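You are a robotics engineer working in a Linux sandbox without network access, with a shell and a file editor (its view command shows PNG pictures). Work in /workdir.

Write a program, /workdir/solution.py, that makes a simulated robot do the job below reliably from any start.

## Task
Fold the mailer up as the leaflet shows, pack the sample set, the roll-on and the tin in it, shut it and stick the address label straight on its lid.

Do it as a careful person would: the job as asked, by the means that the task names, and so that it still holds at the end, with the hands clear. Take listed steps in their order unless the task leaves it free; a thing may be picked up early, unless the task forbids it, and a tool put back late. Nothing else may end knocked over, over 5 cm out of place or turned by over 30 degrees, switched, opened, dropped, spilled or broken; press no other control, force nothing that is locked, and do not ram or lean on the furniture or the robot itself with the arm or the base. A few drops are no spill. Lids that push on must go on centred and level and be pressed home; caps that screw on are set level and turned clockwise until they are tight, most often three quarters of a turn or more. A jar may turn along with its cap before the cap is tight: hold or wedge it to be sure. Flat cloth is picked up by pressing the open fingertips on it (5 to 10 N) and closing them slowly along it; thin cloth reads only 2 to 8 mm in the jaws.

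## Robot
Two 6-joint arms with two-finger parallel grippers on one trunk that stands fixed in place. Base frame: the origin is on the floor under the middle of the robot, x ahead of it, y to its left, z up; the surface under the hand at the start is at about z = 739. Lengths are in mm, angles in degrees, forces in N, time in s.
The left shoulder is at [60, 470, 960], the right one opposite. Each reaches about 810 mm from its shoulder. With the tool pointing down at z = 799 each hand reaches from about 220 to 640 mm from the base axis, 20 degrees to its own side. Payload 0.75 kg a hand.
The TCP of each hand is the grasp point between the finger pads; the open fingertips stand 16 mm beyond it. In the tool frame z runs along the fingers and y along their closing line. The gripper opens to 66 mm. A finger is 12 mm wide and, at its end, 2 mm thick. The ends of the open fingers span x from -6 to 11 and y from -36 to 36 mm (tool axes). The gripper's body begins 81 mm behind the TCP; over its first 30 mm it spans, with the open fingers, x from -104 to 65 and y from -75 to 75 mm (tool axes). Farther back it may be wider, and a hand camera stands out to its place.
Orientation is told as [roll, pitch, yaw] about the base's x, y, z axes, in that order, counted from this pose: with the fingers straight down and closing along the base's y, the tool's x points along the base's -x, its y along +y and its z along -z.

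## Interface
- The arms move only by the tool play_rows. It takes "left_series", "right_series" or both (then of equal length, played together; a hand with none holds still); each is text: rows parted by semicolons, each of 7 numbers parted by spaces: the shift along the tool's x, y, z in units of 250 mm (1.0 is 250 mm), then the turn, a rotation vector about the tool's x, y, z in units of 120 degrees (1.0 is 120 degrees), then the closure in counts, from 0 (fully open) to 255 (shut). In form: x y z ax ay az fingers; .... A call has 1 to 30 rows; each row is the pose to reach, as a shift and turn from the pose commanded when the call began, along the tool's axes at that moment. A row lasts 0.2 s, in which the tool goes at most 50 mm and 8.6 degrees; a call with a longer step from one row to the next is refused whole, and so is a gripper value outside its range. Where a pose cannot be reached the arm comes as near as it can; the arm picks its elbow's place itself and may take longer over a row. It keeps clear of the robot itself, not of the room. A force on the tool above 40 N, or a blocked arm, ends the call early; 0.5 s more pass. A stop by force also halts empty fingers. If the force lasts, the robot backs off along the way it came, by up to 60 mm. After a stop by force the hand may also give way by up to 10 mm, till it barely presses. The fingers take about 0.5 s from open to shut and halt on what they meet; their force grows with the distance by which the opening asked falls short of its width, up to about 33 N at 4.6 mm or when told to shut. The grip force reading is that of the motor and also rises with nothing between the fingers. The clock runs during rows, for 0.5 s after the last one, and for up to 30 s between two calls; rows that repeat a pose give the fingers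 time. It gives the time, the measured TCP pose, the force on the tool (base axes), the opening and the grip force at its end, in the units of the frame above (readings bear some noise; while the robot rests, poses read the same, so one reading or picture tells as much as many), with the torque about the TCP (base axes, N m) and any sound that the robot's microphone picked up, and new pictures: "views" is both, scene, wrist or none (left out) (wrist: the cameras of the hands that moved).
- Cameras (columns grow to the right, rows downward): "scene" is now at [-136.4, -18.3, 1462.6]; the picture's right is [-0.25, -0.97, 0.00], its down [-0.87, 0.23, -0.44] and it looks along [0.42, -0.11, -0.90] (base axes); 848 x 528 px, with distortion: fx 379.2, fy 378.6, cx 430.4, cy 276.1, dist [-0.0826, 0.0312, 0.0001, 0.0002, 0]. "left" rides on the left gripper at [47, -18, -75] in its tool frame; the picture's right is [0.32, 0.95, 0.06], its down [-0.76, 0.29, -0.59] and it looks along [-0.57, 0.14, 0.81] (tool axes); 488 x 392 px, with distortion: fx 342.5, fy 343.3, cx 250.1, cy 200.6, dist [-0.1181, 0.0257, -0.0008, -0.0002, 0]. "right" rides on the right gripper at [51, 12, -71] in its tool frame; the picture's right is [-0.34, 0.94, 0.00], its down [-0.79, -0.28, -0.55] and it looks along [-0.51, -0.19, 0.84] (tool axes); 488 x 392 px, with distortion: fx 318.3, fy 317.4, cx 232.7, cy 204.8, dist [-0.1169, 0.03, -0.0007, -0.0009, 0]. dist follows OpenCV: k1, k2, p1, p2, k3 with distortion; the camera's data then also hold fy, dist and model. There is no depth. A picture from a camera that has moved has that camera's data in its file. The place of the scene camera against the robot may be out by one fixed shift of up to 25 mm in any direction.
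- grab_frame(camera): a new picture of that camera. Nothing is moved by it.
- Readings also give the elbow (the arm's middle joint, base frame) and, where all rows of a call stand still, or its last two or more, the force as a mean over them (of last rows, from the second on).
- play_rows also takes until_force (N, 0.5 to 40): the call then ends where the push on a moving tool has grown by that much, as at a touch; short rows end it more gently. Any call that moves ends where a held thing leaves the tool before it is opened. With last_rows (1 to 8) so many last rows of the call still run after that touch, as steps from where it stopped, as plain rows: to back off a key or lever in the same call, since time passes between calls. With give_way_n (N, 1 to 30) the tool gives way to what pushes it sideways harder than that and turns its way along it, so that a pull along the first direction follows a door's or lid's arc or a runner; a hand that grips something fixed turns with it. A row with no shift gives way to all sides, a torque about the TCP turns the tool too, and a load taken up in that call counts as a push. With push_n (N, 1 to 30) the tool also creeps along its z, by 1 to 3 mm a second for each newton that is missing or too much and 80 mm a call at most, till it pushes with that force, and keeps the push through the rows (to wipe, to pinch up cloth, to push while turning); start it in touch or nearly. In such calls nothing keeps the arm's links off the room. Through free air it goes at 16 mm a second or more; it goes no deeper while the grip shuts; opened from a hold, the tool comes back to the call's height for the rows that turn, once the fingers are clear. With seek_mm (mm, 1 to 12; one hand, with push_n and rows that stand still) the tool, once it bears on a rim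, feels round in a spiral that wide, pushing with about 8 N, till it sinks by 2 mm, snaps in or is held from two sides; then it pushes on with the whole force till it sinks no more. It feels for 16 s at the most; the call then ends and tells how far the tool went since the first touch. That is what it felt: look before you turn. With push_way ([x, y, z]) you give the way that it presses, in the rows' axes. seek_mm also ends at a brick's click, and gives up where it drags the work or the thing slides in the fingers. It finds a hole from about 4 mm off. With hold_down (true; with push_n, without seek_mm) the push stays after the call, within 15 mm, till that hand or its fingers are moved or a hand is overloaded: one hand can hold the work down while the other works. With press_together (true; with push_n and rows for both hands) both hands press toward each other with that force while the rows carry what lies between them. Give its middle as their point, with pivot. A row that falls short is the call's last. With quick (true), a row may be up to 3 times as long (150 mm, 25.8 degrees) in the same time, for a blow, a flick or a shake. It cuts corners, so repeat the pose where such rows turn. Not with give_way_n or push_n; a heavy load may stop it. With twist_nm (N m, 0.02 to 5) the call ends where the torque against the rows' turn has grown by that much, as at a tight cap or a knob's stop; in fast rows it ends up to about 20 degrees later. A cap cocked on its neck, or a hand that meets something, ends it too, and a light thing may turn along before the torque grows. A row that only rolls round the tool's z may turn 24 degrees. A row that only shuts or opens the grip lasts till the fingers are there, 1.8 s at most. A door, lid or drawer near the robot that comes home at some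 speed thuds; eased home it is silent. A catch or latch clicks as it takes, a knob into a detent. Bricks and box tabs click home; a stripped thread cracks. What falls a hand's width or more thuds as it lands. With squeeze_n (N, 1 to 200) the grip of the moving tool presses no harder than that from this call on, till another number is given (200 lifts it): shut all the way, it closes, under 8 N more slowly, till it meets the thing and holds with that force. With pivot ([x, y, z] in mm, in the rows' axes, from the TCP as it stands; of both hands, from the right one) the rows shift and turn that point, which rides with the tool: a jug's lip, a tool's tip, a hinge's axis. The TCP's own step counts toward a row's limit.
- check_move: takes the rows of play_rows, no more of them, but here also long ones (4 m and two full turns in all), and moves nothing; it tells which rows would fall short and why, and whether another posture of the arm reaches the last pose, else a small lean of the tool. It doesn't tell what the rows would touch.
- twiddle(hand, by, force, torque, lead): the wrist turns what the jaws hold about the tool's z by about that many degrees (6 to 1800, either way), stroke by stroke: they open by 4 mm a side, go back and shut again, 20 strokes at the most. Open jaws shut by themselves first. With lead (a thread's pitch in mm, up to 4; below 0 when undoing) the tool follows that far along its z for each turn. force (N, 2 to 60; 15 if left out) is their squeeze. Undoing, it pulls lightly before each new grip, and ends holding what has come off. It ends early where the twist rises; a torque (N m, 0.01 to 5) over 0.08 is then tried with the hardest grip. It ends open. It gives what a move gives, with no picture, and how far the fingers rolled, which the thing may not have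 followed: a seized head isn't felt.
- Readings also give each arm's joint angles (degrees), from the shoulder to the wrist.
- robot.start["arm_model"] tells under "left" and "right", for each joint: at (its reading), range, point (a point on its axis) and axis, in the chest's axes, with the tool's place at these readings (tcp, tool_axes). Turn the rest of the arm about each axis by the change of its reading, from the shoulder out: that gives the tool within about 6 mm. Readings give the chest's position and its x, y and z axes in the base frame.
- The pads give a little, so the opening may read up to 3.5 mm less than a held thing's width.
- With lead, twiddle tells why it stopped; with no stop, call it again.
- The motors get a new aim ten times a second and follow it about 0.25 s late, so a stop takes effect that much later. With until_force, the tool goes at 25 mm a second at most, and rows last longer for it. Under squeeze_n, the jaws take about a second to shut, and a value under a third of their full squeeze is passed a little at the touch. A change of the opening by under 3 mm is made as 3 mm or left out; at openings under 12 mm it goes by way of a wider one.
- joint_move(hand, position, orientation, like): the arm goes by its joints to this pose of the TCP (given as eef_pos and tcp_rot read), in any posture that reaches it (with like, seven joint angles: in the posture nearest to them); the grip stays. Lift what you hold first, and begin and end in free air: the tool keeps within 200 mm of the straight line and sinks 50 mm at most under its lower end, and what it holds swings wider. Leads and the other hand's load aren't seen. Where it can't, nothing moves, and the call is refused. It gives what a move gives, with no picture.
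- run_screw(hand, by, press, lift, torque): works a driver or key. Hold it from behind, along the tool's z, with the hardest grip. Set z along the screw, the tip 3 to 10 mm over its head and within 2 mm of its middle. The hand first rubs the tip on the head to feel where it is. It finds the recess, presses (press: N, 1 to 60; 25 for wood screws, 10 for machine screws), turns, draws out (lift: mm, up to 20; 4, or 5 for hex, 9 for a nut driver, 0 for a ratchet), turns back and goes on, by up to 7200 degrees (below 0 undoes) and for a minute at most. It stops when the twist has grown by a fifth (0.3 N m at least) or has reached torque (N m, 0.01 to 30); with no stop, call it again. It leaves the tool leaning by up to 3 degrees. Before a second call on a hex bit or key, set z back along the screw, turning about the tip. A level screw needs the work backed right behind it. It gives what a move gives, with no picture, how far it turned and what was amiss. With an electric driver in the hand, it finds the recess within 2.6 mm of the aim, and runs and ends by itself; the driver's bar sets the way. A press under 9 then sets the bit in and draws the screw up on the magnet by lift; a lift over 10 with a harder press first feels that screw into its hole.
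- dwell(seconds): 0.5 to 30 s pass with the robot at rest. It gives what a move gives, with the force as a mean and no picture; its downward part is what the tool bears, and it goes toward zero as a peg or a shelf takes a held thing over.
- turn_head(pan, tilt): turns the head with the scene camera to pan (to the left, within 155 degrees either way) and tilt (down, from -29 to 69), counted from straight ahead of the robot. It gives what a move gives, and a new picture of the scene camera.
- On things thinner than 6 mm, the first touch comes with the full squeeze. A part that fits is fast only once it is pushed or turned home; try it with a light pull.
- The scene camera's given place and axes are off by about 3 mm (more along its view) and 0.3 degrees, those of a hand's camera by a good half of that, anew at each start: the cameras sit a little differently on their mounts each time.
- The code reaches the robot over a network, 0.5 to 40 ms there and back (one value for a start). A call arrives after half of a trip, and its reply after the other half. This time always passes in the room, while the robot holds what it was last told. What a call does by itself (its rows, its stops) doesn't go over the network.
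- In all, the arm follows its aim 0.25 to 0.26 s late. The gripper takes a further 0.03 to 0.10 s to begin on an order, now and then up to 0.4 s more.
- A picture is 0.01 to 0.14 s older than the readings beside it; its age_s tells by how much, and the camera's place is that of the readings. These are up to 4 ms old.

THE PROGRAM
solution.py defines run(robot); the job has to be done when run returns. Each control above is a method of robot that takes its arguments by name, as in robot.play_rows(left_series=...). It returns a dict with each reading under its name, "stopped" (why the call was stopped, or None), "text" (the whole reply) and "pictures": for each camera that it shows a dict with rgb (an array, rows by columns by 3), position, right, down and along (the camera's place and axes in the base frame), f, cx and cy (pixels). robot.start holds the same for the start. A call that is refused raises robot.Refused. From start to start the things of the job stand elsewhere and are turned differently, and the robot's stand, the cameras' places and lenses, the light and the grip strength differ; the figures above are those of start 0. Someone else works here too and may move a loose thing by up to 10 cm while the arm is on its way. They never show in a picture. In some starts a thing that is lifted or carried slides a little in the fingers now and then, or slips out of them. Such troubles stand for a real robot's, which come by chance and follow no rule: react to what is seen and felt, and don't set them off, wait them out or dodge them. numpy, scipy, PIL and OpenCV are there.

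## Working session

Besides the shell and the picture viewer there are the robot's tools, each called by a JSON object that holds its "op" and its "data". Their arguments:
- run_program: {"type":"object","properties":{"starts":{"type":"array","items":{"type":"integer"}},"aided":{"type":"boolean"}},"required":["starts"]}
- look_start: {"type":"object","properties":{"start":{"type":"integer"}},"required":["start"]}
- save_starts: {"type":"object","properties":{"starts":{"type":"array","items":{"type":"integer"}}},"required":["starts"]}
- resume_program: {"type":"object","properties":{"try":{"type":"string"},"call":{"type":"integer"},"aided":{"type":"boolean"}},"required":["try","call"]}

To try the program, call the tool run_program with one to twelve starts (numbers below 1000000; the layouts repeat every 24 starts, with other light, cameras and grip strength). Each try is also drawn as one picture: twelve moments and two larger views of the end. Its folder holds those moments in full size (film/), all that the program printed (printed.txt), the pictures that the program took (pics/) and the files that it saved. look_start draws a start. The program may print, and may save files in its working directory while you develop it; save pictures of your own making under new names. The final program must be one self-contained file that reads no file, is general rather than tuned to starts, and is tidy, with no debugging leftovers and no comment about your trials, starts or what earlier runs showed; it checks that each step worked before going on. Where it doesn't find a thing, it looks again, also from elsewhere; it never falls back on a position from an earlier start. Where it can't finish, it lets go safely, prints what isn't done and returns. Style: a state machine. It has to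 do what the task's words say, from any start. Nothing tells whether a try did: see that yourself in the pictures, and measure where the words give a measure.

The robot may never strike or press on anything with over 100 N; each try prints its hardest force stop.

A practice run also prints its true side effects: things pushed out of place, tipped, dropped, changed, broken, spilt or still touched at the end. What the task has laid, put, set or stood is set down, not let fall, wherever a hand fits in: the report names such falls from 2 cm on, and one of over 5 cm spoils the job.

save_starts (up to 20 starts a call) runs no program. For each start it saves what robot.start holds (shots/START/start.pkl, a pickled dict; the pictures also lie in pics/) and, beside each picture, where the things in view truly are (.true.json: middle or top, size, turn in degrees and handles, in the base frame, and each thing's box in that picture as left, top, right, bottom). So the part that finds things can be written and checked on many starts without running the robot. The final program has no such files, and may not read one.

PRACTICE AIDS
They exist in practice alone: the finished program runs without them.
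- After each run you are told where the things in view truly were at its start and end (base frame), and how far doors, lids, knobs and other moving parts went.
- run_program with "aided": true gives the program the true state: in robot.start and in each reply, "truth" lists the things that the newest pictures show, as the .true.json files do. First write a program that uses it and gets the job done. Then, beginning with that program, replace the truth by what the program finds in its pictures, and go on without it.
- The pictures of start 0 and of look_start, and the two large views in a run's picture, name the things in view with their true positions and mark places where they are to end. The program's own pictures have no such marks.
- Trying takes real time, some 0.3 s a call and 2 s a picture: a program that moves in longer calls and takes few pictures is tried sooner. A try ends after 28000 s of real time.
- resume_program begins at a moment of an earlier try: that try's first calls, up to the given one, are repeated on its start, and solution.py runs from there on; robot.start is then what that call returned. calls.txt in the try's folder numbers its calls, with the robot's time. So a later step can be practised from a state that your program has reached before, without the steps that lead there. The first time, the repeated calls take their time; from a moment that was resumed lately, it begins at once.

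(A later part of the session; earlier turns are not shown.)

```bash
cd /workdir/dev; cat src/80_job.py
```

```text
# ---------------------------------------------------------------- the job

State = Enum("State", "MEASURE SURVEY LAY_OUT START_BACK_WALL MOVE_UP START_FRONT_WALL FOLD_FRONT_WALL "
                      "FOLD_RIGHT_EARS ROLL_RIGHT_SIDE FOLD_LEFT_EARS ROLL_LEFT_SIDE PACK CLEAR_WALLS FOLD_LID_FLAPS SHUT "
                      "PEEL_LABEL STICK_LABEL SMOOTH_LABEL DONE GIVE_UP")
PARTS = {"folding the mailer": State.ROLL_LEFT_SIDE, "packing the goods": State.PACK, "shutting the lid": State.SHUT,
         "sticking the label on": State.SMOOTH_LABEL}
TRIES = 6
MOST_VISITS = 20
LEFT_SIDE_PLACE = spot(385, -10)
PACKING_PLACE = spot(379, -7)


class Job:
    """The state machine. Each state's method does what is still missing of its step, checks it and names the next state."""

    def __init__(self, rig, eyes):
        self.rig, self.eyes = rig, eyes
        self.folding, self.carrying, self.labelling = (work(rig, eyes) for work in (Folding, Carrying, Labelling))
        self.state = State.MEASURE
        self.visits, self.failures, self.tab_clicks = Counter(), Counter(), Counter()

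    def run(self):
        while self.state not in (State.DONE, State.GIVE_UP):
            reached = self.state
            self.step()
        if self.state == State.GIVE_UP:
            self.let_go(SIDES)
            print("Not done:", ", ".join(part for part, last in PARTS.items() if reached.value <= last.value))

    def step(self):
        state = self.state
        self.visits[state] += 1
        try:
            self.state = getattr(self, state.name.lower())()
        except Trouble as trouble:
            print(f"{state.name}: {trouble}")
            self.failures[state] += 1
            self.let_go(side for side, arm in self.rig.arms.items() if not arm.hold)
        if self.failures[state] >= TRIES or self.visits[self.state] >= MOST_VISITS:
            self.state = State.GIVE_UP

    def let_go(self, sides):
        for side in sides:
            try:
                self.folding.release(side)
            except Trouble as trouble:
                print(f"letting go: {trouble}")

    def fold(self, name):
        return self.eyes.mailer.folds[name]

    def check_fold(self, name, least, most=180):
        check(least <= self.fold(name) <= most, f"the {name} stands at {self.fold(name):.0f} degrees")

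    def check_shut(self):
        self.check_fold("lid", 87)
        check(self.eyes.mailer.tucked_in(), "the tuck flap is outside the front wall")

    def lies_at(self, place, distance=14, angle=5):
        return np.all(np.less(gap(self.eyes.mailer.place, place), (distance, angle)))

    def places(self):
        """Where the mailer is to lie while it is flat, while its walls are raised, and while its right side is rolled."""
        feeder = replace(LABEL, size=vec(142, 120), place=self.eyes.label.place @ spot(31, 0)).edges()[0]
        edge = self.eyes.table_edge[1, 3]
        flat = spot(min(305, -apply(inverse(self.eyes.leaflet), (322, -65, 0))[1]), min(-65, max(edge - 340, feeder[:, 1].max() + 160)))
        beside_feeder = (feeder[:, 1] + np.interp(feeder[:, 0], (385, 420), (375, 295))).max()
        return flat, spot(395, min(40, edge - 175)), spot(398, max(40, beside_feeder))

    def slide(self, place):
        for _ in range(3):
            if not self.lies_at(place):
                self.folding.slide_blank(place)
        check(self.lies_at(place), "the blank has not followed the fingers")

    def measure(self):
        for side in SIDES:
            self.eyes.clear_view(side)
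        self.eyes.find_blank()
        self.eyes.calibrate_arms()
        return State.SURVEY

    def survey(self):
        self.eyes.survey_table()
        return State.LAY_OUT

    def lay_out(self):
        """Parks the goods, one at a time, and slides the blank square in front of the robot."""
        self.eyes.observe()
        self.eyes.review_goods()
        flat, *later = self.places()
        blank = [panel.outline for panel in PANELS.values()]
        low_parts = [rectangle(225, 330) - (17, 0), rectangle(120, 500)]
        wanted = swept(blank + [rectangle(70, 400) + (95, 0)], flat, flat) + swept(low_parts, flat, *later, LEFT_SIDE_PLACE)
        square = self.lies_at(flat)
        moves = self.carrying.plan_parking(wanted if square else swept(blank, self.eyes.mailer.place, flat), wanted)
        if moves:
            self.carrying.park(*moves[0])
        elif square:
            return State.START_BACK_WALL
        else:
            self.slide(flat)
        return State.LAY_OUT

    def start_back_wall(self):
        if self.fold("left back ear") < 9:
            self.folding.hold_down("right", (48, -20, CARD), attitude(-90), 26)
            self.folding.crank_back_ear()
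            self.check_fold("left back ear", 9)
        self.folding.hold_down("right", (-10, -20, CARD), attitude(-90), 20)
        self.folding.lift_back_wall()
        self.check_fold("back wall", 30)
        return State.MOVE_UP

    def move_up(self):
        self.slide(self.places()[1])
        return State.START_FRONT_WALL

    def start_front_wall(self):
        self.folding.lift_front_wall()
        self.check_fold("front wall", 14)
        return State.FOLD_FRONT_WALL

    def fold_front_wall(self):
        self.folding.hold_down("left", (-5, 162, CARD), attitude(90, 18, 90), 20, FULL_OPENING)
        self.folding.fold_front_wall(152)
        self.check_fold("front wall", 78, 102)
        return State.FOLD_RIGHT_EARS

    def hold_back_wall(self):
        """Sees to it that the left hand holds the back wall upright, with room for the right hand beside the mailer."""
        if self.rig.arms["left"].hold == Hold.BACK_WALL and self.fold("back wall") < 80:
            self.folding.release("left")
        if self.rig.arms["left"].hold != Hold.BACK_WALL:
            self.folding.hold_down("right", (-22, -55, CARD), attitude(-90), 20)
            self.folding.hold_back_wall()
            self.folding.release("right")
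        self.eyes.find_label()
        self.eyes.observe()
        if not self.lies_at(self.places()[2], 8, 3):
            self.folding.slide_held("left", self.places()[2])
        self.check_fold("back wall", 80)

    def hold_front_wall(self):
        if self.rig.arms["right"].hold != Hold.FRONT_WALL:
            self.folding.hold_front_wall()

    def fold_ears(self, side):
        for end, motion in (("back", self.folding.roll_back_ear), ("front", self.folding.twist_front_ear)):
            if self.fold(f"{side} {end} ear") < 68:
                motion(side, 155)
                self.check_fold(f"{side} {end} ear", 68)

    def roll_side(self, side):
        outer = side + " outer wall"
        if self.failures[self.state]:
            self.eyes.observe(None, outer, side + " wall top", outer)
        if self.fold(outer) < 25:
            self.folding.raise_side(side)
            self.check_fold(outer, 25)
        if self.fold(outer) < 82 or not self.tab_clicks[side]:
            clicks = self.rig.clicks
            try:
                self.folding.roll_side(side, LEFT_SIDE_PLACE)
                if self.rig.clicks == clicks:
                    self.folding.latch_side(side)
                self.folding.seat_side(side)
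            finally:
                self.tab_clicks[side] += self.rig.clicks - clicks
        check(self.tab_clicks[side], f"the {side} tabs have not clicked in")
        self.check_fold(outer, 82)

    def fold_right_ears(self):
        self.hold_back_wall()
        self.fold_ears("right")
        if self.fold("front wall") < 82.5:
            self.folding.twist_front_ear("right", 135)
        return State.ROLL_RIGHT_SIDE

    def roll_right_side(self):
        self.hold_back_wall()
        self.roll_side("right")
        return State.FOLD_LEFT_EARS

    def fold_left_ears(self):
        self.hold_front_wall()
        self.fold_ears("left")
        return State.ROLL_LEFT_SIDE

    def roll_left_side(self):
        self.hold_front_wall()
        self.roll_side("left")
        return State.PACK

    def put_in_place(self, distance, angle):
        """Slides the open mailer back within reach of both hands if it has strayed too far."""
        self.eyes.observe()
        if not self.lies_at(PACKING_PLACE, distance, angle):
            self.folding.release("left")
            self.hold_front_wall()
            self.folding.slide_held("right", PACKING_PLACE)

    def pack(self):
        """Packs one of the goods. If it can, the light roll-on goes last, so that the fingers do not nudge it later."""
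        def effort(name):
            solid = self.eyes.goods[name]
            graspable = self.carrying.choose_grasp(name, solid, PACKING_RAKES, lambda *_: [])
            return not graspable, name == "roll-on", np.linalg.norm(solid.place[:2, 3] - self.rig.arms["left"].shoulder)

        self.put_in_place(18, 7)
        if self.rig.arms["right"].hold:
            self.folding.release("right")
            self.eyes.observe()
        self.eyes.review_goods()
        self.eyes.note_packed()
        if self.eyes.goods:
            self.carrying.pack(min(self.eyes.goods, key=effort))
        return State.PACK if self.eyes.goods else State.CLEAR_WALLS

    def clear_walls(self):
        name = max(self.eyes.packed, key=lambda name: overstep(self.eyes.packed[name]))
        if overstep(self.eyes.packed[name]) < 0 or self.visits[self.state] > len(GOODS):
            return State.FOLD_LID_FLAPS
        self.carrying.draw_inward(name)
        return State.CLEAR_WALLS

    def fold_lid_flaps(self):
        self.put_in_place(14, 5)
        for side in SIDES:
            wing = side + " lid wing"
            if self.fold(wing) < 86:
                self.folding.hold_wall_top(OTHER[side])
                if self.fold(wing) < 55:
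                    self.folding.twist_wing(side, 134)
                    self.check_fold(wing, 55)
                self.folding.roll_wing(side, 157 + 3 * min(2, self.failures[self.state]))
                self.check_fold(wing, 86)
        self.folding.hold_wall_top("left")
        self.folding.twist_tuck(100)
        self.check_fold("tuck flap", 40)
        return State.SHUT

    def shut(self):
        self.eyes.observe(None, "lid", "tuck flap", "lid")
        if self.fold("lid") < 66 or not self.eyes.mailer.tucked_in():
            self.folding.hold_wall_top("left")
            self.folding.tuck_in()
            self.folding.release("left")
        self.folding.press_lid()
        self.check_shut()
        return State.PEEL_LABEL

    def peel_label(self):
        self.eyes.find_label()
        self.labelling.peel()
        return State.STICK_LABEL

    def stick_label(self):
        if self.rig.arms["right"].hold != Hold.LABEL:
            return State.SMOOTH_LABEL if self.labelling.laid else State.PEEL_LABEL
        self.labelling.stick()
        return State.SMOOTH_LABEL

    def smooth_label(self):
        place = self.labelling.smooth()
        self.check_shut()
        check(abs(heading(place[:3, 0])) < 6, "the label is not straight")
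        return State.DONE


def run(robot):
    rig = Rig(robot)
    Job(rig, Eyes(rig)).run()
```

```bash
cd /workdir/dev; cat src/10_core.py src/30_motion.py
```

```text
"""Folds up a flat mailer, packs three goods in it, shuts it and sticks the address label on its lid.

Lengths are in mm, angles in degrees and forces in N. Poses are 4 x 4 matrices in the table's frame, which is the base
frame raised to the table's top. The flat mailer (the blank) is the target against which cameras and arms are measured.
The state machine is the class Job at the end.
"""

import itertools
import math
import re
from collections import Counter
from dataclasses import dataclass, field, replace
from enum import Enum, IntEnum
from functools import cached_property, partial

import cv2
import numpy as np
from scipy.ndimage import map_coordinates
from scipy.optimize import least_squares
from scipy.spatial.transform import Rotation

SIDES = {"left": 1, "right": -1}
TOOL_DOWN = np.diag([-1.0, 1.0, -1.0])
OTHER = {"left": "right", "right": "left"}
FULL_OPENING = 66.0
FINGERTIP = 16.0
ROUGH_TABLE_HEIGHT = 739.0
DECK_CORNER = (190, 600, 840)


# ---------------------------------------------------------------- geometry

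def vec(*values):
    return np.array(values, float)


def unit(v):
    v = np.asarray(v, float)
    return v / np.linalg.norm(v)


def turn(axis, degrees):
    if isinstance(axis, str):
        axis = np.eye(3)["xyz".index(axis)]
    return cv2.Rodrigues(unit(axis) * math.radians(degrees))[0]


def pose(position=(0, 0, 0), axes=None):
    T = np.eye(4)
    T[:3, 3] = position
    if axes is not None:
        T[:3, :3] = axes
    return T


def inverse(T):
    return pose(-T[:3, :3].T @ T[:3, 3], T[:3, :3].T)


def apply(T, points):
    return np.asarray(points, float) @ T[:3, :3].T + T[:3, 3]


def rotvec(R):
    return Rotation.from_matrix(R).as_rotvec(degrees=True)


def from_rotvec(v):
    return cv2.Rodrigues(np.radians(v))[0]


def nudged(T, change):
    return T @ pose(change[:3], from_rotvec(change[3:6]))


def spot(x, y, yaw=0.0):
    """A place on the table."""
    return pose((x, y, 0), turn("z", yaw))


def blend(A, B, t):
    swing = rotvec(A[:3, :3].T @ B[:3, :3])
    return pose(A[:3, 3] * (1 - t) + B[:3, 3] * t, A[:3, :3] @ from_rotvec(swing * t))


def gap(A, B):
    """Distance (mm) and angle (degrees) between two poses."""
    return np.linalg.norm(A[:3, 3] - B[:3, 3]), np.linalg.norm(rotvec(A[:3, :3].T @ B[:3, :3]))


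def wrap(degrees, period=360.0):
    return (degrees + period / 2) % period - period / 2


def sin(degrees):
    return math.sin(math.radians(degrees))


def cos(degrees):
    return math.cos(math.radians(degrees))


def heading(direction):
    return math.degrees(math.atan2(direction[1], direction[0]))


def steps(first, last, step):
    return np.linspace(first, last, max(2, math.ceil(abs(last - first) / step) + 1))


def cheapest(options):
    return min(options, key=lambda option: option[0])


def read_pose(reply, side):
    axes = Rotation.from_euler("xyz", reply[side + "_tcp_rot"], degrees=True).as_matrix()
    return pose(reply[side + "_eef_pos"], axes @ TOOL_DOWN)


class Kinematics:
    """One arm's joints, from the model that the robot gives."""

    def __init__(self, start, side):
        model = start["arm_model"][side]
        chest = pose(start["chest position"], Rotation.from_matrix(np.array(start["chest axes"]).T).as_matrix())
        self.used = [i for i, (lo, hi) in enumerate(model["range"]) if hi > lo]
        self.at = np.array(model["at"])[self.used]
        self.range = np.array(model["range"])[self.used]
        self.points = apply(chest, np.array(model["point"])[self.used])
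        self.axes = np.array([unit(chest[:3, :3] @ model["axis"][i]) for i in self.used])
        self.tool = chest @ pose(model["tcp"], Rotation.from_matrix(np.array(model["tool_axes"]).T).as_matrix())

    def forward(self, q):
        """The tool's pose, and each joint's point and axis."""
        M = np.eye(4)
        points, axes = [], []
        for point, axis, angle in zip(self.points, self.axes, np.radians(q - self.at)):
            points.append(apply(M, point))
            axes.append(M[:3, :3] @ axis)
            R = cv2.Rodrigues(axis * angle)[0]
            M = M @ pose(point - R @ point, R)
        return M @ self.tool, np.array(points), np.array(axes)

    def solve(self, T, q):
        """Joint angles near q for a tool pose, and by how much they miss it."""
        q = np.array(q, float)
        for _ in range(60):
            now, points, axes = self.forward(q)
            miss = np.r_[T[:3, 3] - now[:3, 3], 200 * cv2.Rodrigues(T[:3, :3] @ now[:3, :3].T)[0].ravel()]
            if np.linalg.norm(miss) < 0.05:
                break
            J = np.vstack([np.cross(axes, now[:3, 3] - points).T, 200 * axes.T])
            step = np.degrees(np.linalg.solve(J.T @ J + 30 * np.eye(len(q)), J.T @ miss))
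            q = np.clip(q + step * min(1, 20 / np.abs(step).max()), *self.range.T)
        return q, np.linalg.norm(miss)
# ---------------------------------------------------------------- moving the arms

class Trouble(Exception):
    """A step did not work."""


class Refusal(Trouble):
    """The robot would not take a call."""


def check(condition, complaint):
    if not condition:
        raise Trouble(complaint)


Hold = Enum("Hold", "PRESS FRONT_WALL BACK_WALL GOODS LABEL")
# Low and high corners of the gripper's rail, motor, two cameras and wrist, in the tool's axes.
HAND_BOXES = (((-22, -75, -97), (17, 75, -73)), ((-36, -50, -97), (0, 50, -85)), ((-117, -23, -135), (10, 23, -95)),
              ((38, -28, -95), (68, 28, -70)), ((-30, -30, -220), (30, 30, -135)))
HAND_BODY = np.concatenate([list(itertools.product(*map(steps, low, high, [14] * 3))) for low, high in HAND_BOXES])


def hand_points(opening):
    """Points all over the hand, in the tool's axes."""
    return np.concatenate([HAND_BODY, [(x * (6 + 0.35 * back), y * (opening / 2 + 2 + 0.35 * back), FINGERTIP - back)
                                       for x in (-1, 0, 1) for y in (-1, 1) for back in range(0, 70, 11)]])


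@dataclass
class Way:
    """A pose of the TCP, with the opening of the jaws and the force that the tool is to exert there."""

    pose: np.ndarray
    opening: float = 0.0
    push: np.ndarray = field(default_factory=lambda: np.zeros(3))

    def carried(self, T):
        return Way(T @ self.pose, self.opening, T[:3, :3] @ self.push)

    def shifted(self, shift):
        return Way(pose(shift) @ self.pose, self.opening)

    def raised(self, height):
        return self.shifted((0, 0, height))

    def withdrawn(self, distance):
        return self.shifted(-distance * self.pose[:3, 2])

    def opened(self, opening):
        return replace(self, opening=opening)

    def pushing(self, force):
        return replace(self, push=np.array(force, float))

    def toward(self, other, t):
        return Way(blend(self.pose, other.pose, t), self.opening + (other.opening - self.opening) * t,
                   self.push + (other.push - self.push) * t)


def attitude(spin=0.0, lean=0.0, toward=0.0):
    """Tool axes: pointing down, spun about the upright, the wrist then leant toward a compass heading."""
    return turn((-sin(toward), cos(toward), 0), lean) @ turn("z", spin) @ TOOL_DOWN


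def fingertip_at(point, axes, opening=0.0, finger=0):
    """The way that puts the end of one finger's pad (-1, +1), or the middle between them (0), on a point."""
    return Way(pose(point, axes) @ pose((0, -finger * opening / 2, -FINGERTIP)), opening)


class Arm:
    """One arm. Aims are true poses over the table; commands lead them by the sag and friction of the joints."""

    SAG = vec(0, 0.28, 0.1, 0, 0, 0)
    SAG_PER_LEVER = vec(0, 3.15, 2.45, 3.0, 1.6, 0)
    FRICTION = vec(0.32, 0.02, 0.36, 0.3, 0.2, 0.35)
    FRICTION_PER_LEVER = vec(0, 1.8, 0.75, 0, 0, 0)
    GIVE = vec(0.8, 0.2, 0.28, 0.7, 1.0, 5.0)

    def __init__(self, start, side):
        self.side = side
        self.joints = Kinematics(start, side)
        self.footing = pose((0, 0, -ROUGH_TABLE_HEIGHT))
        self.offsets = np.zeros(6)
        self.shoulder = self.joints.points[0, :2]
        self.hold = None
        self.read(start)
        self.camera = inverse(self.reading) @ Picture(start["pictures"][side]).T
        self.command = self.reading
        self.aim = Way(self.pose, self.opening)

    def read(self, reply):
        self.reading = read_pose(reply, self.side)
        self.q = self.joints.solve(self.reading, np.array(reply[self.side + "_joint angles"])[self.joints.used])[0]
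        self.force = np.array(reply[self.side + "_force"])
        self.opening = reply[self.side + "_opening"]

    def pose_at(self, q):
        return self.footing @ self.joints.forward(q + self.offsets)[0]

    @property
    def pose(self):
        return self.pose_at(self.q)

    @property
    def holding(self):
        """The command that keeps the arm where it is, as after a stop."""
        return self.joints.forward(self.q + self.lead(self.q, np.zeros(3))[0])[0]

    @property
    def lag(self):
        return self.pose[:3, 3] - self.aim.pose[:3, 3]

    def angles_for(self, T, near):
        q, miss = self.joints.solve(inverse(self.footing) @ T, near + self.offsets)
        return q - self.offsets, miss

    def lead(self, q, push):
        """How far the command has to lead each joint to stand at q, and how much more to move it."""
        tool, points, axes = self.joints.forward(q)
        speeds = np.cross(axes, tool[:3, 3] - points) / 1000
        wrist = np.cross(axes, points[4] - points)[:, 2] / 1000 * (np.arange(6) < 3)
        lever = (wrist + speeds[:, 2]) / 2
        return (self.SAG + self.SAG_PER_LEVER * lever + self.GIVE * (speeds @ push),
                self.FRICTION + self.FRICTION_PER_LEVER * np.abs(lever))

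    def commands(self, ways):
        q = self.q
        lead, friction = self.lead(q, self.aim.push)
        sense = np.clip((self.joints.solve(self.command, q)[0] - lead - q) / friction, -1, 1)
        before = self.angles_for(self.aim.pose, q)[0] + lead
        commands = []
        for way in ways:
            q, miss = self.angles_for(way.pose, q)
            if miss > 2:
                raise Trouble(f"the {self.side} arm does not reach {way.pose[:3, 3].round()}")
            lead, friction = self.lead(q, way.push)
            sense = np.clip(sense + (q + lead - before) / 0.12, -1, 1)
            before = q + lead
            low, high = self.joints.range.T
            commands.append(self.joints.forward(np.clip(before + friction * sense, low + 1, high - 1))[0])
        return commands

    def room(self, q, ways):
        """How far (degrees, up to 20) the joints stay from their limits when they follow these ways from q."""
        room, (low, high) = 20.0, self.joints.range.T
        for way in in_rows({self.side: ways}, {self.side: ways[0]}, 400, 20)[self.side]:
            previous, (q, miss) = q, self.angles_for(way.pose, q)
            room = min(room, (q - low).min() - miss, (high - q).min() - miss, 80 - np.abs(q - previous).max(), 20 - 20 * miss)
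            if room < 0:
                break
        return room

    def postures(self, ways):
        """Joint angles at the first of these ways from which all of them can be followed, each with its room."""
        for wrist in ((0, 50, 0), (0, 50, 120), (0, 50, -120), (0, -40, 0), (0, -40, 120), (0, -40, -120)):
            q = self.angles_for(ways[0].pose, vec(45, 35, 85, *wrist))[0]
            room = self.room(q, ways)
            if room > 1:
                yield q, room

    def can_follow(self, ways):
        return any(room > 2.5 for _, room in self.postures(ways))

    def posture_for(self, ways):
        postures = list(self.postures(ways))
        check(postures, f"the {self.side} arm has no posture for {ways[-1].pose[:3, 3].round()}")
        return max(postures, key=lambda posture: posture[1] - np.abs(posture[0] - self.q).max() / 40)[0]


def in_rows(paths, starts, speed, swing=6.5):
    """Cuts the paths of one or both hands, way by way in step, into rows of 0.2 s."""
    rows = {side: [] for side in paths}
    last = dict(starts)
    for i in range(max(map(len, paths.values()))):
        goal = {side: path[min(i, len(path) - 1)] for side, path in paths.items()}
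        count = 1
        for side in paths:
            distance, angle = gap(last[side].pose, goal[side].pose)
            count = max(count, math.ceil(distance / (0.2 * speed) - 0.01), math.ceil(angle / swing - 0.01))
        for side in paths:
            rows[side] += [last[side].toward(goal[side], (k + 1) / count) for k in range(count)]
        last = goal
    return rows


def shortfall(reply):
    """What a reply tells of rows that were out of reach by more than a little."""
    text = " ".join(f"{key}: {value}" for key, value in reply.items() if "out of reach" in key)
    misses = np.array(re.findall(r"short by ([\d.]+) mm and ([\d.]+) degrees", text), float)
    return "" if misses.size and np.all(misses < (6, 3)) else text


class Rig:
    """Both arms, and the calls that move them."""

    def __init__(self, robot):
        self.robot = robot
        self.arms = {side: Arm(robot.start, side) for side in SIDES}
        self.reply = robot.start
        self.clicks = 0

    def call(self, control, **arguments):
        try:
            self.reply = getattr(self.robot, control)(**arguments)
        except self.robot.Refused as refusal:
            raise Refusal(f"{control} was refused: {refusal}") from None
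        self.clicks += str(self.reply.get("heard")).count("click")
        for side, arm in self.arms.items():
            if side + "_eef_pos" in self.reply:
                arm.read(self.reply)
        return self.reply

    def wait(self, seconds):
        self.call("dwell", seconds=seconds)

    def move(self, side, *ways, speed=160, **options):
        self.move_both({side: ways}, speed, **options)

    def move_both(self, paths, speed=160, **options):
        aims = in_rows(paths, {side: self.arms[side].aim for side in paths}, speed)
        rows = {side: [Way(T, way.opening) for T, way in zip(self.arms[side].commands(ways), ways)] for side, ways in aims.items()}
        while all(rows.values()):
            rows = in_rows(rows, {side: Way(self.arms[side].command, self.arms[side].aim.opening) for side in paths}, 240, 8.4)
            done = self.play({side: ways[:30] for side, ways in rows.items()}, options)
            rows = {side: ways[done:] for side, ways in rows.items()}
        for side, ways in aims.items():
            self.arms[side].aim = ways[-1]

    def play(self, rows, options):
        """Plays rows of commands and tells how many were played; card sliding out of the jaws only interrupts them."""
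        series = {}
        for side, ways in rows.items():
            lines = []
            for way in ways:
                step = inverse(self.arms[side].command) @ way.pose
                numbers = np.r_[step[:3, 3] / 250, rotvec(step[:3, :3]) / 120]
                closure = round(255 * (1 - np.clip(way.opening / FULL_OPENING, 0, 1)))
                lines.append(" ".join(f"{number:.6f}" for number in numbers) + f" {closure}")
            series[side + "_series"] = ";".join(lines)
        reply = self.call("play_rows", **series, **options)
        stopped = reply["stopped"] or shortfall(reply)
        row = re.search(r"stopped in row (\d+)", stopped)
        done = min(int(row[1]), len(lines)) if row else len(lines)
        for side, ways in rows.items():
            arm = self.arms[side]
            arm.command = arm.holding if stopped else ways[-1].pose
            arm.aim = Way(arm.pose, ways[done - 1].opening)
        if reply["stopped"]:
            self.press_again(SIDES.keys() - rows.keys())
        if stopped and ("left the tool" not in stopped or any(self.arms[side].hold == Hold.GOODS for side in rows)):
            raise Trouble(f"the move was stopped: {stopped}")
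        return done

    def press_again(self, sides):
        """A stop also slackens an arm that was at rest, which then has to take up its push anew."""
        for side in sides:
            arm = self.arms[side]
            arm.command = arm.holding
            if arm.aim.push.any():
                self.move(side, arm.aim)

    def swing(self, side, ways):
        """Goes through free air to the first of these ways, in a posture that suits all of them."""
        arm = self.arms[side]
        start, goal = arm.q, arm.posture_for(ways)
        try:
            self.move_joints(side, goal)
        except Refusal:
            for share in (0.3, 0.7, 1.0):
                self.move_joints(side, start + share * (goal - start))
        arm.aim = Way(ways[0].pose, arm.aim.opening)

    def move_joints(self, side, q):
        arm = self.arms[side]
        q = np.clip(q + arm.lead(q, np.zeros(3))[0], *(arm.joints.range + (1, -1)).T)
        command = arm.joints.forward(q)[0]
        like = np.zeros(7)
        like[arm.joints.used] = q
        orientation = Rotation.from_matrix(command[:3, :3] @ TOOL_DOWN).as_euler("xyz", degrees=True)
        reply = self.call("joint_move", hand=side, position=command[:3, 3].tolist(), orientation=orientation.tolist(),
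                          like=like.tolist())
        arm.command = arm.holding if reply["stopped"] else command
        arm.aim = Way(arm.pose, arm.aim.opening)
        if reply["stopped"]:
            self.press_again([OTHER[side]])
            raise Trouble(f"the move was stopped: {reply['stopped']}")
```

```bash
cd /workdir/dev; cat src/70_carrying.py
```

```text
# ---------------------------------------------------------------- the goods and the label

TABLE = Grid((190, -200), (700, 460), 4)
GOODS_SQUEEZE = 12
PACKING_RAKES = (15, 21, 9)
PARKING_RAKES = (20, 10, 30, 0, 40, -15)
PACKING_WIDTH = 152
PACKING_MIDDLE = 1
PACKING_TILT = 15
LABEL_SPOT = (2, -17)
LABEL_FREE_END = 26.7
PEELING_LEANS = range(65, 15, -5)
LID_HEIGHT = 72


def room_around(polygons):
    """How far (mm) each cell of the table is from the nearest of these outlines."""
    return np.minimum(cv2.distanceTransform(1 - TABLE.cover(polygons), cv2.DIST_L2, 5) * TABLE.step, 99)


def room_for(solid, yaw, room):
    """The least room under the solid, for each cell of the table on which it might be set."""
    footprint = Grid((-64, -64), (65, 65), TABLE.step).cover([solid.moved(spot(0, 0, yaw)).corners()])
    return cv2.erode(np.float32(room), footprint)


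def unwound(place):
    """The heading of a place, counted within the range through which the left wrist can roll."""
    return wrap(heading(place[:3, 0]) + 30) - 30


def lies_about(solid, place):
    """Whether a solid lies as near to a place as it could be put."""
    distance, angle = gap(solid.place, place)
    return distance < 10 and (solid.round or abs(wrap(angle, 180)) < 12)


def overstep(solid):
    """How far (mm) one of the packed goods juts into the room that the lid's wings and tuck flap need."""
    u, v, _ = solid.corners().T
    return max(np.abs(v).max() - 83, -u.min() - 52)


def swept(outlines, *places):
    """The outlines at many stages of a slide through these places."""
    return [apply(blend(a, b, t), np.insert(outline, 2, 0, 1))
            for a, b in zip(places, places[1:]) for t in np.linspace(0, 1, 12) for outline in outlines]


class Carrying(Hands):
    """The left hand's work with the goods."""

    def plan_parking(self, needed, wanted):
        """The moves that get all goods out of the room that is needed now and, if they can, out of that wanted later."""
        points, needed, wanted = TABLE.points(), room_around(needed), room_around(wanted)
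        to_leaflet = -15 - apply(inverse(self.eyes.leaflet), points)[..., 1]
        awkward = (np.interp(points[..., 0], (266, 274, 500, 540), (9000, 70, 20, 0)) + 9000 * (to_leaflet < 36)
                   + np.interp(apply(inverse(self.eyes.table_edge), points)[..., 1], (-50, -33, -29), (0, 30, 9000)))

        def in_the_way(solid):
            under = TABLE.cover([solid.corners()]) > 0
            return 9000 * (needed[under].min(initial=99) < 7) + 1500 * (wanted[under].min(initial=99) < 7)

        def spots(solid, others):
            room = np.minimum.reduce([needed, room_around(other.corners() for other in others) - 4, to_leaflet])
            for yaw, least_x in ((90, 0), (125, 305), (130, 592)):
                reach = np.linalg.norm(TABLE.xy + 60 * vec(cos(yaw), sin(yaw)) - self.arms["left"].shoulder, axis=-1)
                cost = (100 + awkward + 9000 * (points[..., 0] < least_x) + np.interp(reach, (450, 560, 572, 580), (0, 80, 300, 9000))
                        + np.interp(room_for(solid, yaw, room), (0, 7, 14, 30), (9000, 900, 30, 0))
                        + np.interp(room_for(solid, yaw, wanted), (8, 14), (1500, 0)))
                if cost.min() < 9000:
                    yield cost.min(), spot(*TABLE.xy.reshape(-1, 2)[cost.argmin()], yaw)

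        def plans(waiting, parked):
            yield sum(map(in_the_way, waiting.values())), []
            for name, solid in waiting.items():
                rest = {key: other for key, other in waiting.items() if key != name}
                for cost, place in spots(solid, [*rest.values(), *parked]):
                    more, moves = cheapest(plans(rest, [*parked, solid.moved(place)]))
                    yield cost + more, moves if lies_about(solid, place) else [(name, place), *moves]

        return cheapest(plans(self.eyes.goods, []))[1]

    def grasp(self, solid, rake):
        axes = attitude() @ turn("y", rake)
        return fingertip_at((0, 0, 3 + 6 * abs(sin(rake))), axes, min(solid.size[1] + 16, FULL_OPENING)).carried(solid.place)

    def viewpoint(self, way):
        """Back from a way and tipped, so that the hand's camera sees all that will lie between the fingers."""
        return Way(way.pose @ pose((0, 0, -160), turn("y", 12)) @ pose((0, 0, 75)), FULL_OPENING)

    def turning(self, solid, place, rake, point):
        """The ways that turn a grasped solid, at a point in the air, till it lies as at this place."""
        return [self.grasp(solid.moved(pose(point, turn("z", yaw))), rake) for yaw in np.linspace(unwound(solid.place), unwound(place), 3)]

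    def choose_grasp(self, name, solid, rakes, onward):
        """The hand's yaw against the solid, and its rake, with which it can be taken and carried along the onward ways."""
        arm, options = self.arms["left"], []
        yaws = itertools.product(range(0, 360, 20), [0]) if solid.round else itertools.product((0, 180), (0, -10, 10))
        for (yaw, skew), (rank, rake) in itertools.product(yaws, enumerate(rakes)):
            turned = solid.turned(yaw + skew)
            way = self.grasp(turned, rake)
            clearance = min(self.clearance(way, name), self.clearance(self.viewpoint(way), name))
            if clearance > 4 and arm.angles_for(way.pose, vec(30, 50, 70, 0, 50, 30 + unwound(turned.place)))[1] < 1:
                ways = [self.viewpoint(way), way, *onward(turned, rake)]
                turning = sum(gap(a.pose, b.pose)[1] for a, b in zip(ways, ways[1:]))
                options.append((rank + abs(skew) + turning / 60 - min(clearance, 15), (yaw + skew, rake), ways))
        options.sort(key=lambda option: option[0])
        return next((choice for _, choice, ways in options if self.can_come_over(*ways)), None)

    def can_come_over(self, way, *then):
        return self.arms["left"].can_follow([self.station("left", way), self.round_lid("left", way), way, *then])

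    def come_over(self, way, *then):
        """Takes the hand from its station to a way, round the mailer's upright lid."""
        self.prepare("left", self.round_lid("left", way), way, *then)
        self.rig.move("left", self.round_lid("left", way), way)

    def look_closely(self, name):
        """Finds one of the goods with the left hand's camera, or else from elsewhere. Tells if it lay as expected."""
        expected, picture = self.eyes.goods[name], self.eyes.picture("left")
        found = self.eyes.search_near(expected, picture, 40)
        if not found:
            self.leave("left", self.round_lid("left", self.arms["left"].aim))
        self.eyes.goods[name] = found or self.eyes.seek(name, expected, GOODS_AREA, "left", picture)
        return found

    def draw_nearer(self, name, rakes, onward):
        """Slides one of the goods with the fingertips to where it can be grasped, and gives that grasp."""
        solid, arm = self.eyes.goods[name], self.arms["left"]
        start = solid.place[:3, 3]
        low = [corners for corners in self.mailer.corners() if corners[:, 2].min() < 20]
        room = room_around(low + [other.corners() for key, other in self.eyes.goods.items() if key != name])
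        toward = heading(arm.shoulder - start[:2])

        def suits(goal, distance):
            stops = [solid.moved(blend(solid.place, goal, 1 + miss / distance)) for miss in (-12, 0)]
            return (room[TABLE.cover(swept([solid.outline], solid.place, goal)[4:]) > 0].min(initial=99) > 2
                    and apply(inverse(self.eyes.table_edge), goal[:3, 3])[1] < -35
                    and all(self.choose_grasp(name, stop, rakes, onward) for stop in stops))

        def touches(goal):
            """The fingertips on its middle or, where that is too near the robot's deck, on its far end."""
            far_end = max(apply(solid.place, np.outer((-1, 1), (solid.size[0] / 2 - 12, 0, 0))), key=lambda end: end[0])
            for point in np.add((start - 9 * unit(goal[:3, 3] - start), far_end), (0, 0, solid.height + 2)):
                attitudes = [self.reaching("left", point, spin, veer) for spin, veer in ((toward + 180, 0), (90, -30), (-90, -30), (180, 0))]
                attitudes += [attitude(way + spin, lean, way) for lean in (30, 50, 62) for way in (0, 45, 75, 95) for spin in (0, -90, 180)]
                yield from (fingertip_at(point, axes) for axes in attitudes)

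        def slides():
            for distance, swerve in itertools.product(range(30, 181, 25), (0, -25, 25, -50, 50, -90, 90, -135, 135, 180)):
                goal = spot(distance * cos(toward + swerve), distance * sin(toward + swerve)) @ solid.place
                for way in touches(goal) if suits(goal, distance) else ():
                    there = way.carried(goal @ inverse(solid.place))
                    ways = [way.raised(110), way, there, there.raised(60)]
                    if min(self.clearance(way, name) for way in ways) > 6 and self.can_come_over(*ways):
                        yield goal, ways

        goal, ways = next(slides(), (None, None))
        check(ways, f"the {name} lies where it cannot be grasped")
        self.come_over(*ways)
        self.touch_down({"left": ways[1]}, 6)
        self.drag(["left"], solid.place, goal)
        self.eyes.goods[name] = solid.moved(goal)
        self.leave("left", arm.aim.raised(5), arm.aim.raised(60), self.round_lid("left", arm.aim.raised(60)))
        return self.choose_grasp(name, self.eyes.goods[name], rakes, onward)

    def pick_up(self, name, rakes, onward):
        """Shuts the fingers on one of the goods. Gives the ways from there on."""
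        arm, choice = self.arms["left"], self.choose_grasp(name, self.eyes.goods[name], rakes, onward)
        yaw, rake = choice or self.draw_nearer(name, rakes, onward)
        expected = self.eyes.goods[name]
        way = self.grasp(expected.turned(yaw), rake)
        self.come_over(self.viewpoint(way), way, *onward(expected.turned(yaw), rake))
        seen = self.look_closely(name)
        check(seen and gap(seen.place, expected.place)[0] < 25, f"the {name} does not lie where it was")
        way = self.grasp(seen.turned(yaw), rake)
        path = [way.opened(0) for way in (way, *onward(seen.turned(yaw), rake))]
        check(self.clearance(way, name) > 2 and arm.room(arm.q, [arm.aim, *path]) > 1, f"the {name} needs another grasp")
        self.rig.move("left", way.raised(30))
        self.rig.move("left", way.raised(8), way, speed=60)
        check(arm.lag[2] < 6, f"the fingers do not pass the {name}")
        self.rig.move("left", path[0], squeeze_n=GOODS_SQUEEZE)
        self.rig.wait(1)
        check(abs(arm.opening - seen.size[1]) < 7, f"the {name} is not between the fingers")
        return path

    def carry(self, name, path):
        """Carries what the fingers hold to the end of a path and lets go. If the hand is stopped, it sets it back."""
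        arm, solid = self.arms["left"], self.eyes.goods[name]
        width, arm.hold = arm.opening, Hold.GOODS
        for reached, way in enumerate(path[1:]):
            try:
                self.rig.move("left", way, speed=120 if reached < len(path) - 3 else 50)
                check(arm.opening > width / 2, f"the {name} has slipped out of the fingers")
            except Trouble:
                arm.hold = None
                self.rig.move("left", *[Way(arm.pose)] * 5)
                if arm.opening > width / 2:
                    self.rig.move("left", *path[reached::-1], speed=60)
                self.eyes.goods[name] = solid.moved(pose((*arm.pose[:2, 3], 0), solid.place[:3, :3]))
                raise
        arm.hold = None
        self.rig.move("left", path[-1].opened(width + 5.5), squeeze_n=FULL_SQUEEZE)

    def park(self, name, place):
        def onward(solid, rake):
            there = self.grasp(solid.moved(place), rake)
            middle = np.clip((solid.place + place)[:2, 3] / 2, (380, 0), (470, 400))
            return [self.grasp(solid, rake).raised(30), *self.turning(solid, place, rake, (*middle, 30)), *map(there.raised, (30, 8, -1))]

        self.carry(name, self.pick_up(name, PARKING_RAKES, onward))
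        self.eyes.goods[name] = self.eyes.goods[name].moved(place)
        way = self.arms["left"].aim
        self.rig.move("left", way.raised(30), self.viewpoint(way))
        if self.look_closely(name):
            self.leave("left", self.round_lid("left", self.viewpoint(way)))

    def next_lane(self, width):
        """Where in the mailer the next of the goods is let go. Beside a wall it is tilted, to keep the hand off that wall."""
        spans = sorted((solid.corners()[:, 1].min(), solid.corners()[:, 1].max()) for solid in self.eyes.packed.values())
        bounds = [-PACKING_WIDTH / 2, *itertools.chain(*spans), PACKING_WIDTH / 2]
        low, high = max(zip(bounds[::2], bounds[1::2]), key=lambda free: free[1] - free[0])
        if high - low < width + 11:
            return pose((0, 0, CARD + max(solid.height for solid in self.eyes.packed.values())), turn("z", 180))
        middle = max(high - width / 2, low + width / 2, key=abs) if len(self.eyes.goods) > 1 else (low + high) / 2
        side, tilt = np.sign(middle), np.interp(abs(middle) + width / 2, (54, PACKING_WIDTH / 2), (0, PACKING_TILT))
        return pose((PACKING_MIDDLE, middle - side * width / 2, CARD), turn("x", side * tilt)) @ spot(0, side * width / 2, 180)

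    def pack(self, name):
        lane = self.next_lane(self.eyes.goods[name].size[1])

        def onward(solid, rake):
            place, lifted = self.mailer.place @ lane, self.grasp(solid, rake).raised(30)
            there, beside = self.grasp(solid.moved(place), rake), apply(self.mailer.place, (-50, 222, 125))
            return [lifted, lifted.shifted((0, max(0, beside[1] - solid.place[1, 3]), 95)), *self.turning(solid, place, rake, beside),
                    there.shifted((-8, 0, 100)), *map(there.raised, (85, 8, -1))]

        self.carry(name, self.pick_up(name, PACKING_RAKES, onward))
        self.eyes.packed[name] = self.eyes.goods.pop(name).moved(spot(*lane[:2, 3]))
        self.rig.move("left", *map(self.arms["left"].aim.raised, (25, 90)))
        self.look_inside()

    def overlooking(self):
        return self.tip((-15, 35, 195), attitude(180) @ turn("y", 24), FULL_OPENING)

    def look_inside(self):
        self.rig.move("left", self.overlooking())
        self.eyes.look_inside()
        self.leave("left", self.overlooking())

    def draw_inward(self, name):
        """While one hand holds the mailer, the other's fingertips slide one of the packed goods off the walls."""
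        solid = self.eyes.packed[name]
        (u, v), yaw, limit = solid.place[:2, 3], heading(solid.place[:3, 0]), (PACKING_WIDTH - solid.size[1]) / 2 - 5
        side = "left" if v > 0 else "right"
        goal = spot(max(u, solid.size[0] / 2 - 45), np.clip(v, -limit, limit), yaw - (not solid.round) * np.clip(wrap(yaw, 180), -10, 10))
        axes = turn("x", SIDES[side] * np.interp(abs(v), (0, 50, 70), (-15, 0, 10))) @ attitude(180) @ turn("y", PACKING_RAKES[0])
        way = self.tip((np.clip(u, -8, 4), np.clip(v, -72, 72), CARD + solid.height + 2), axes)
        beside = way.shifted((-40, SIDES[side] * 150, 110))
        self.hold_wall_top(OTHER[side])
        self.prepare(side, beside, way.raised(110), way)
        self.rig.move(side, beside)
        self.touch_down({side: way}, 6)
        self.drag([side], self.mailer.place @ solid.place, self.mailer.place @ goal)
        self.eyes.packed[name] = solid.moved(goal)
        self.leave(side, *map(self.arms[side].aim.raised, (5, 110)), beside)
        self.release(OTHER[side])
        self.prepare("left", self.overlooking())
        self.look_inside()


class Labelling(Hands):
    """Takes the label off its feeder and sticks it on the lid."""

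    laid = False

    def laying(self, u, z, opening=0.0):
        return self.tip((LABEL_SPOT[0] + u, LABEL_SPOT[1], z), attitude(-90, 62, 180), opening)

    def dabbing(self, u):
        return self.tip((LABEL_SPOT[0] + u, LABEL_SPOT[1], LID_HEIGHT + 1), attitude(-90, 30, 90))

    def inspect_label(self):
        """Looks at the label in the right hand with the left hand's camera. Gives how it is shifted and turned in the fingers."""
        arm = self.arms["right"]
        pinch = arm.pose @ pose((0, 0, FINGERTIP), attitude(-90, 90, 180).T)
        fit = fit_held_label(self.eyes.label, pinch, self.eyes.picture("left"))
        if fit.support < 0.5:
            arm.hold = None
            raise Trouble("the label is not in the fingers")
        return spot(*fit.values[:3])

    def peeling(self, lean):
        """The ways that come under the label's free end, bend it up till it is pinched, and draw it off."""
        axes, label = attitude(-90, lean, 180), self.eyes.label

        def lifting(bend, gap=0.0):
            edge = vec(LABEL_FREE_END * (1 - cos(bend)) - LABEL.size[0] / 2, 0, label.height + LABEL_FREE_END * sin(bend))
            opening = np.interp(90 - lean - bend, (7, 25, 65), (0, 24, 50))
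            return fingertip_at(edge + axes @ (0, -gap, LABEL.size[0] / 2 - LABEL_GRIP), axes, opening, -1).carried(label.place)

        under, shut = lifting(0, 8), lifting(83 - lean)
        return ([shut.withdrawn(40).raised(30).opened(FULL_OPENING), under.withdrawn(25), under],
                [*map(lifting, steps(0, 83 - lean, 6)), shut], [*map(shut.shifted, ((-10, 0, 2), (-20, 0, 16), (-26, 0, 66)) @ label.place[:3, :3].T)])

    def peel(self):
        """The hand lies as flat as the robot's deck and the arm's reach allow."""
        def suits(lean):
            ways = sum(self.peeling(lean), [])
            return min(map(self.clearance, ways)) > 0 and self.arms["right"].can_follow([self.station("right", ways[0]), *ways])

        lean = next(filter(suits, PEELING_LEANS), None)
        check(lean, "the label is out of reach")
        near, pinch, away = self.peeling(lean)
        self.prepare("right", *near, *pinch, *away)
        self.rig.move("right", near[0])
        seen = self.eyes.search_near(self.eyes.label, self.eyes.picture("right"), 30)
        check(seen, "the label is no longer where it was")
        self.eyes.label = self.eyes.label.moved(blend(self.eyes.label.place, seen.place, 0.5))
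        near, pinch, away = self.peeling(lean)
        self.rig.move("right", *near[1:], speed=80)
        self.rig.move("right", *pinch, speed=30)
        self.arms["right"].hold = Hold.LABEL
        self.rig.move("right", *away, speed=30)

    def stick(self):
        """The right hand lays the label on the lid, and lets go once the left hand has pressed the far end on."""
        arm, keys = self.arms["right"], ((-20, 150), (-20, 128), (-20, 115), (-23, 98), (-26, 88), (-28, 79))
        down = [self.laying(*key) for key in keys]
        self.prepare("left", self.dabbing(25).withdrawn(105), self.dabbing(25))
        self.rig.move("left", self.dabbing(25).withdrawn(105))
        self.eyes.observe("left")
        if arm.room(arm.q, [arm.aim, *down]) < 2:
            self.rig.swing("right", [self.station("right", down[0]), *down])
        self.rig.move("right", *(self.laying(*key) for key in keys[:2]))
        pinch = self.mailer.place @ spot(LABEL_SPOT[0] - LABEL_GRIP, LABEL_SPOT[1])
        correction = pinch @ inverse(self.inspect_label()) @ inverse(pinch)

        def laying(*key):
            return self.laying(*key).carried(correction)

        self.rig.move("right", *(laying(*key) for key in keys[1:]), speed=30)
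        self.dab(25)
        self.rig.move("right", laying(-28, 80, 6), laying(-28, 82, 14), laying(-28, 82, 14))
        arm.hold, self.laid = None, True
        self.rig.move("right", laying(-45, 82, 14), speed=20)
        self.leave("right", laying(-45, 150, 14))
        self.rig.move("left", self.arms["left"].aim.raised(12))

    def smooth(self):
        """Presses the laid label on along its length. Gives where it lies on the mailer."""
        above = self.dabbing(0).withdrawn(110)
        if gap(self.arms["left"].pose, above.pose)[0] > 150:
            self.prepare("left", above, self.dabbing(0))
            self.rig.move("left", above)
        for u in (0, -27):
            self.dab(u)
            self.rig.move("left", self.dabbing(u).raised(12))
        self.rig.move("left", above)
        self.eyes.observe("left", "lid")
        expected = replace(self.eyes.label, place=self.mailer.place @ spot(*LABEL_SPOT), height=LID_HEIGHT)
        seen = self.eyes.search_near(expected, self.eyes.picture("left"), 40)
        self.leave("left", above)
        seen = seen or self.eyes.search_near(expected, self.eyes.picture("scene"), 40)
        check(seen, "the label is not seen on the lid")
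        return inverse(self.mailer.place) @ seen.place

    def dab(self, u):
        way = self.dabbing(u)
        self.rig.move("left", way.raised(11), way.raised(3), way, way.pushing((0, 0, -5)), speed=80)
```

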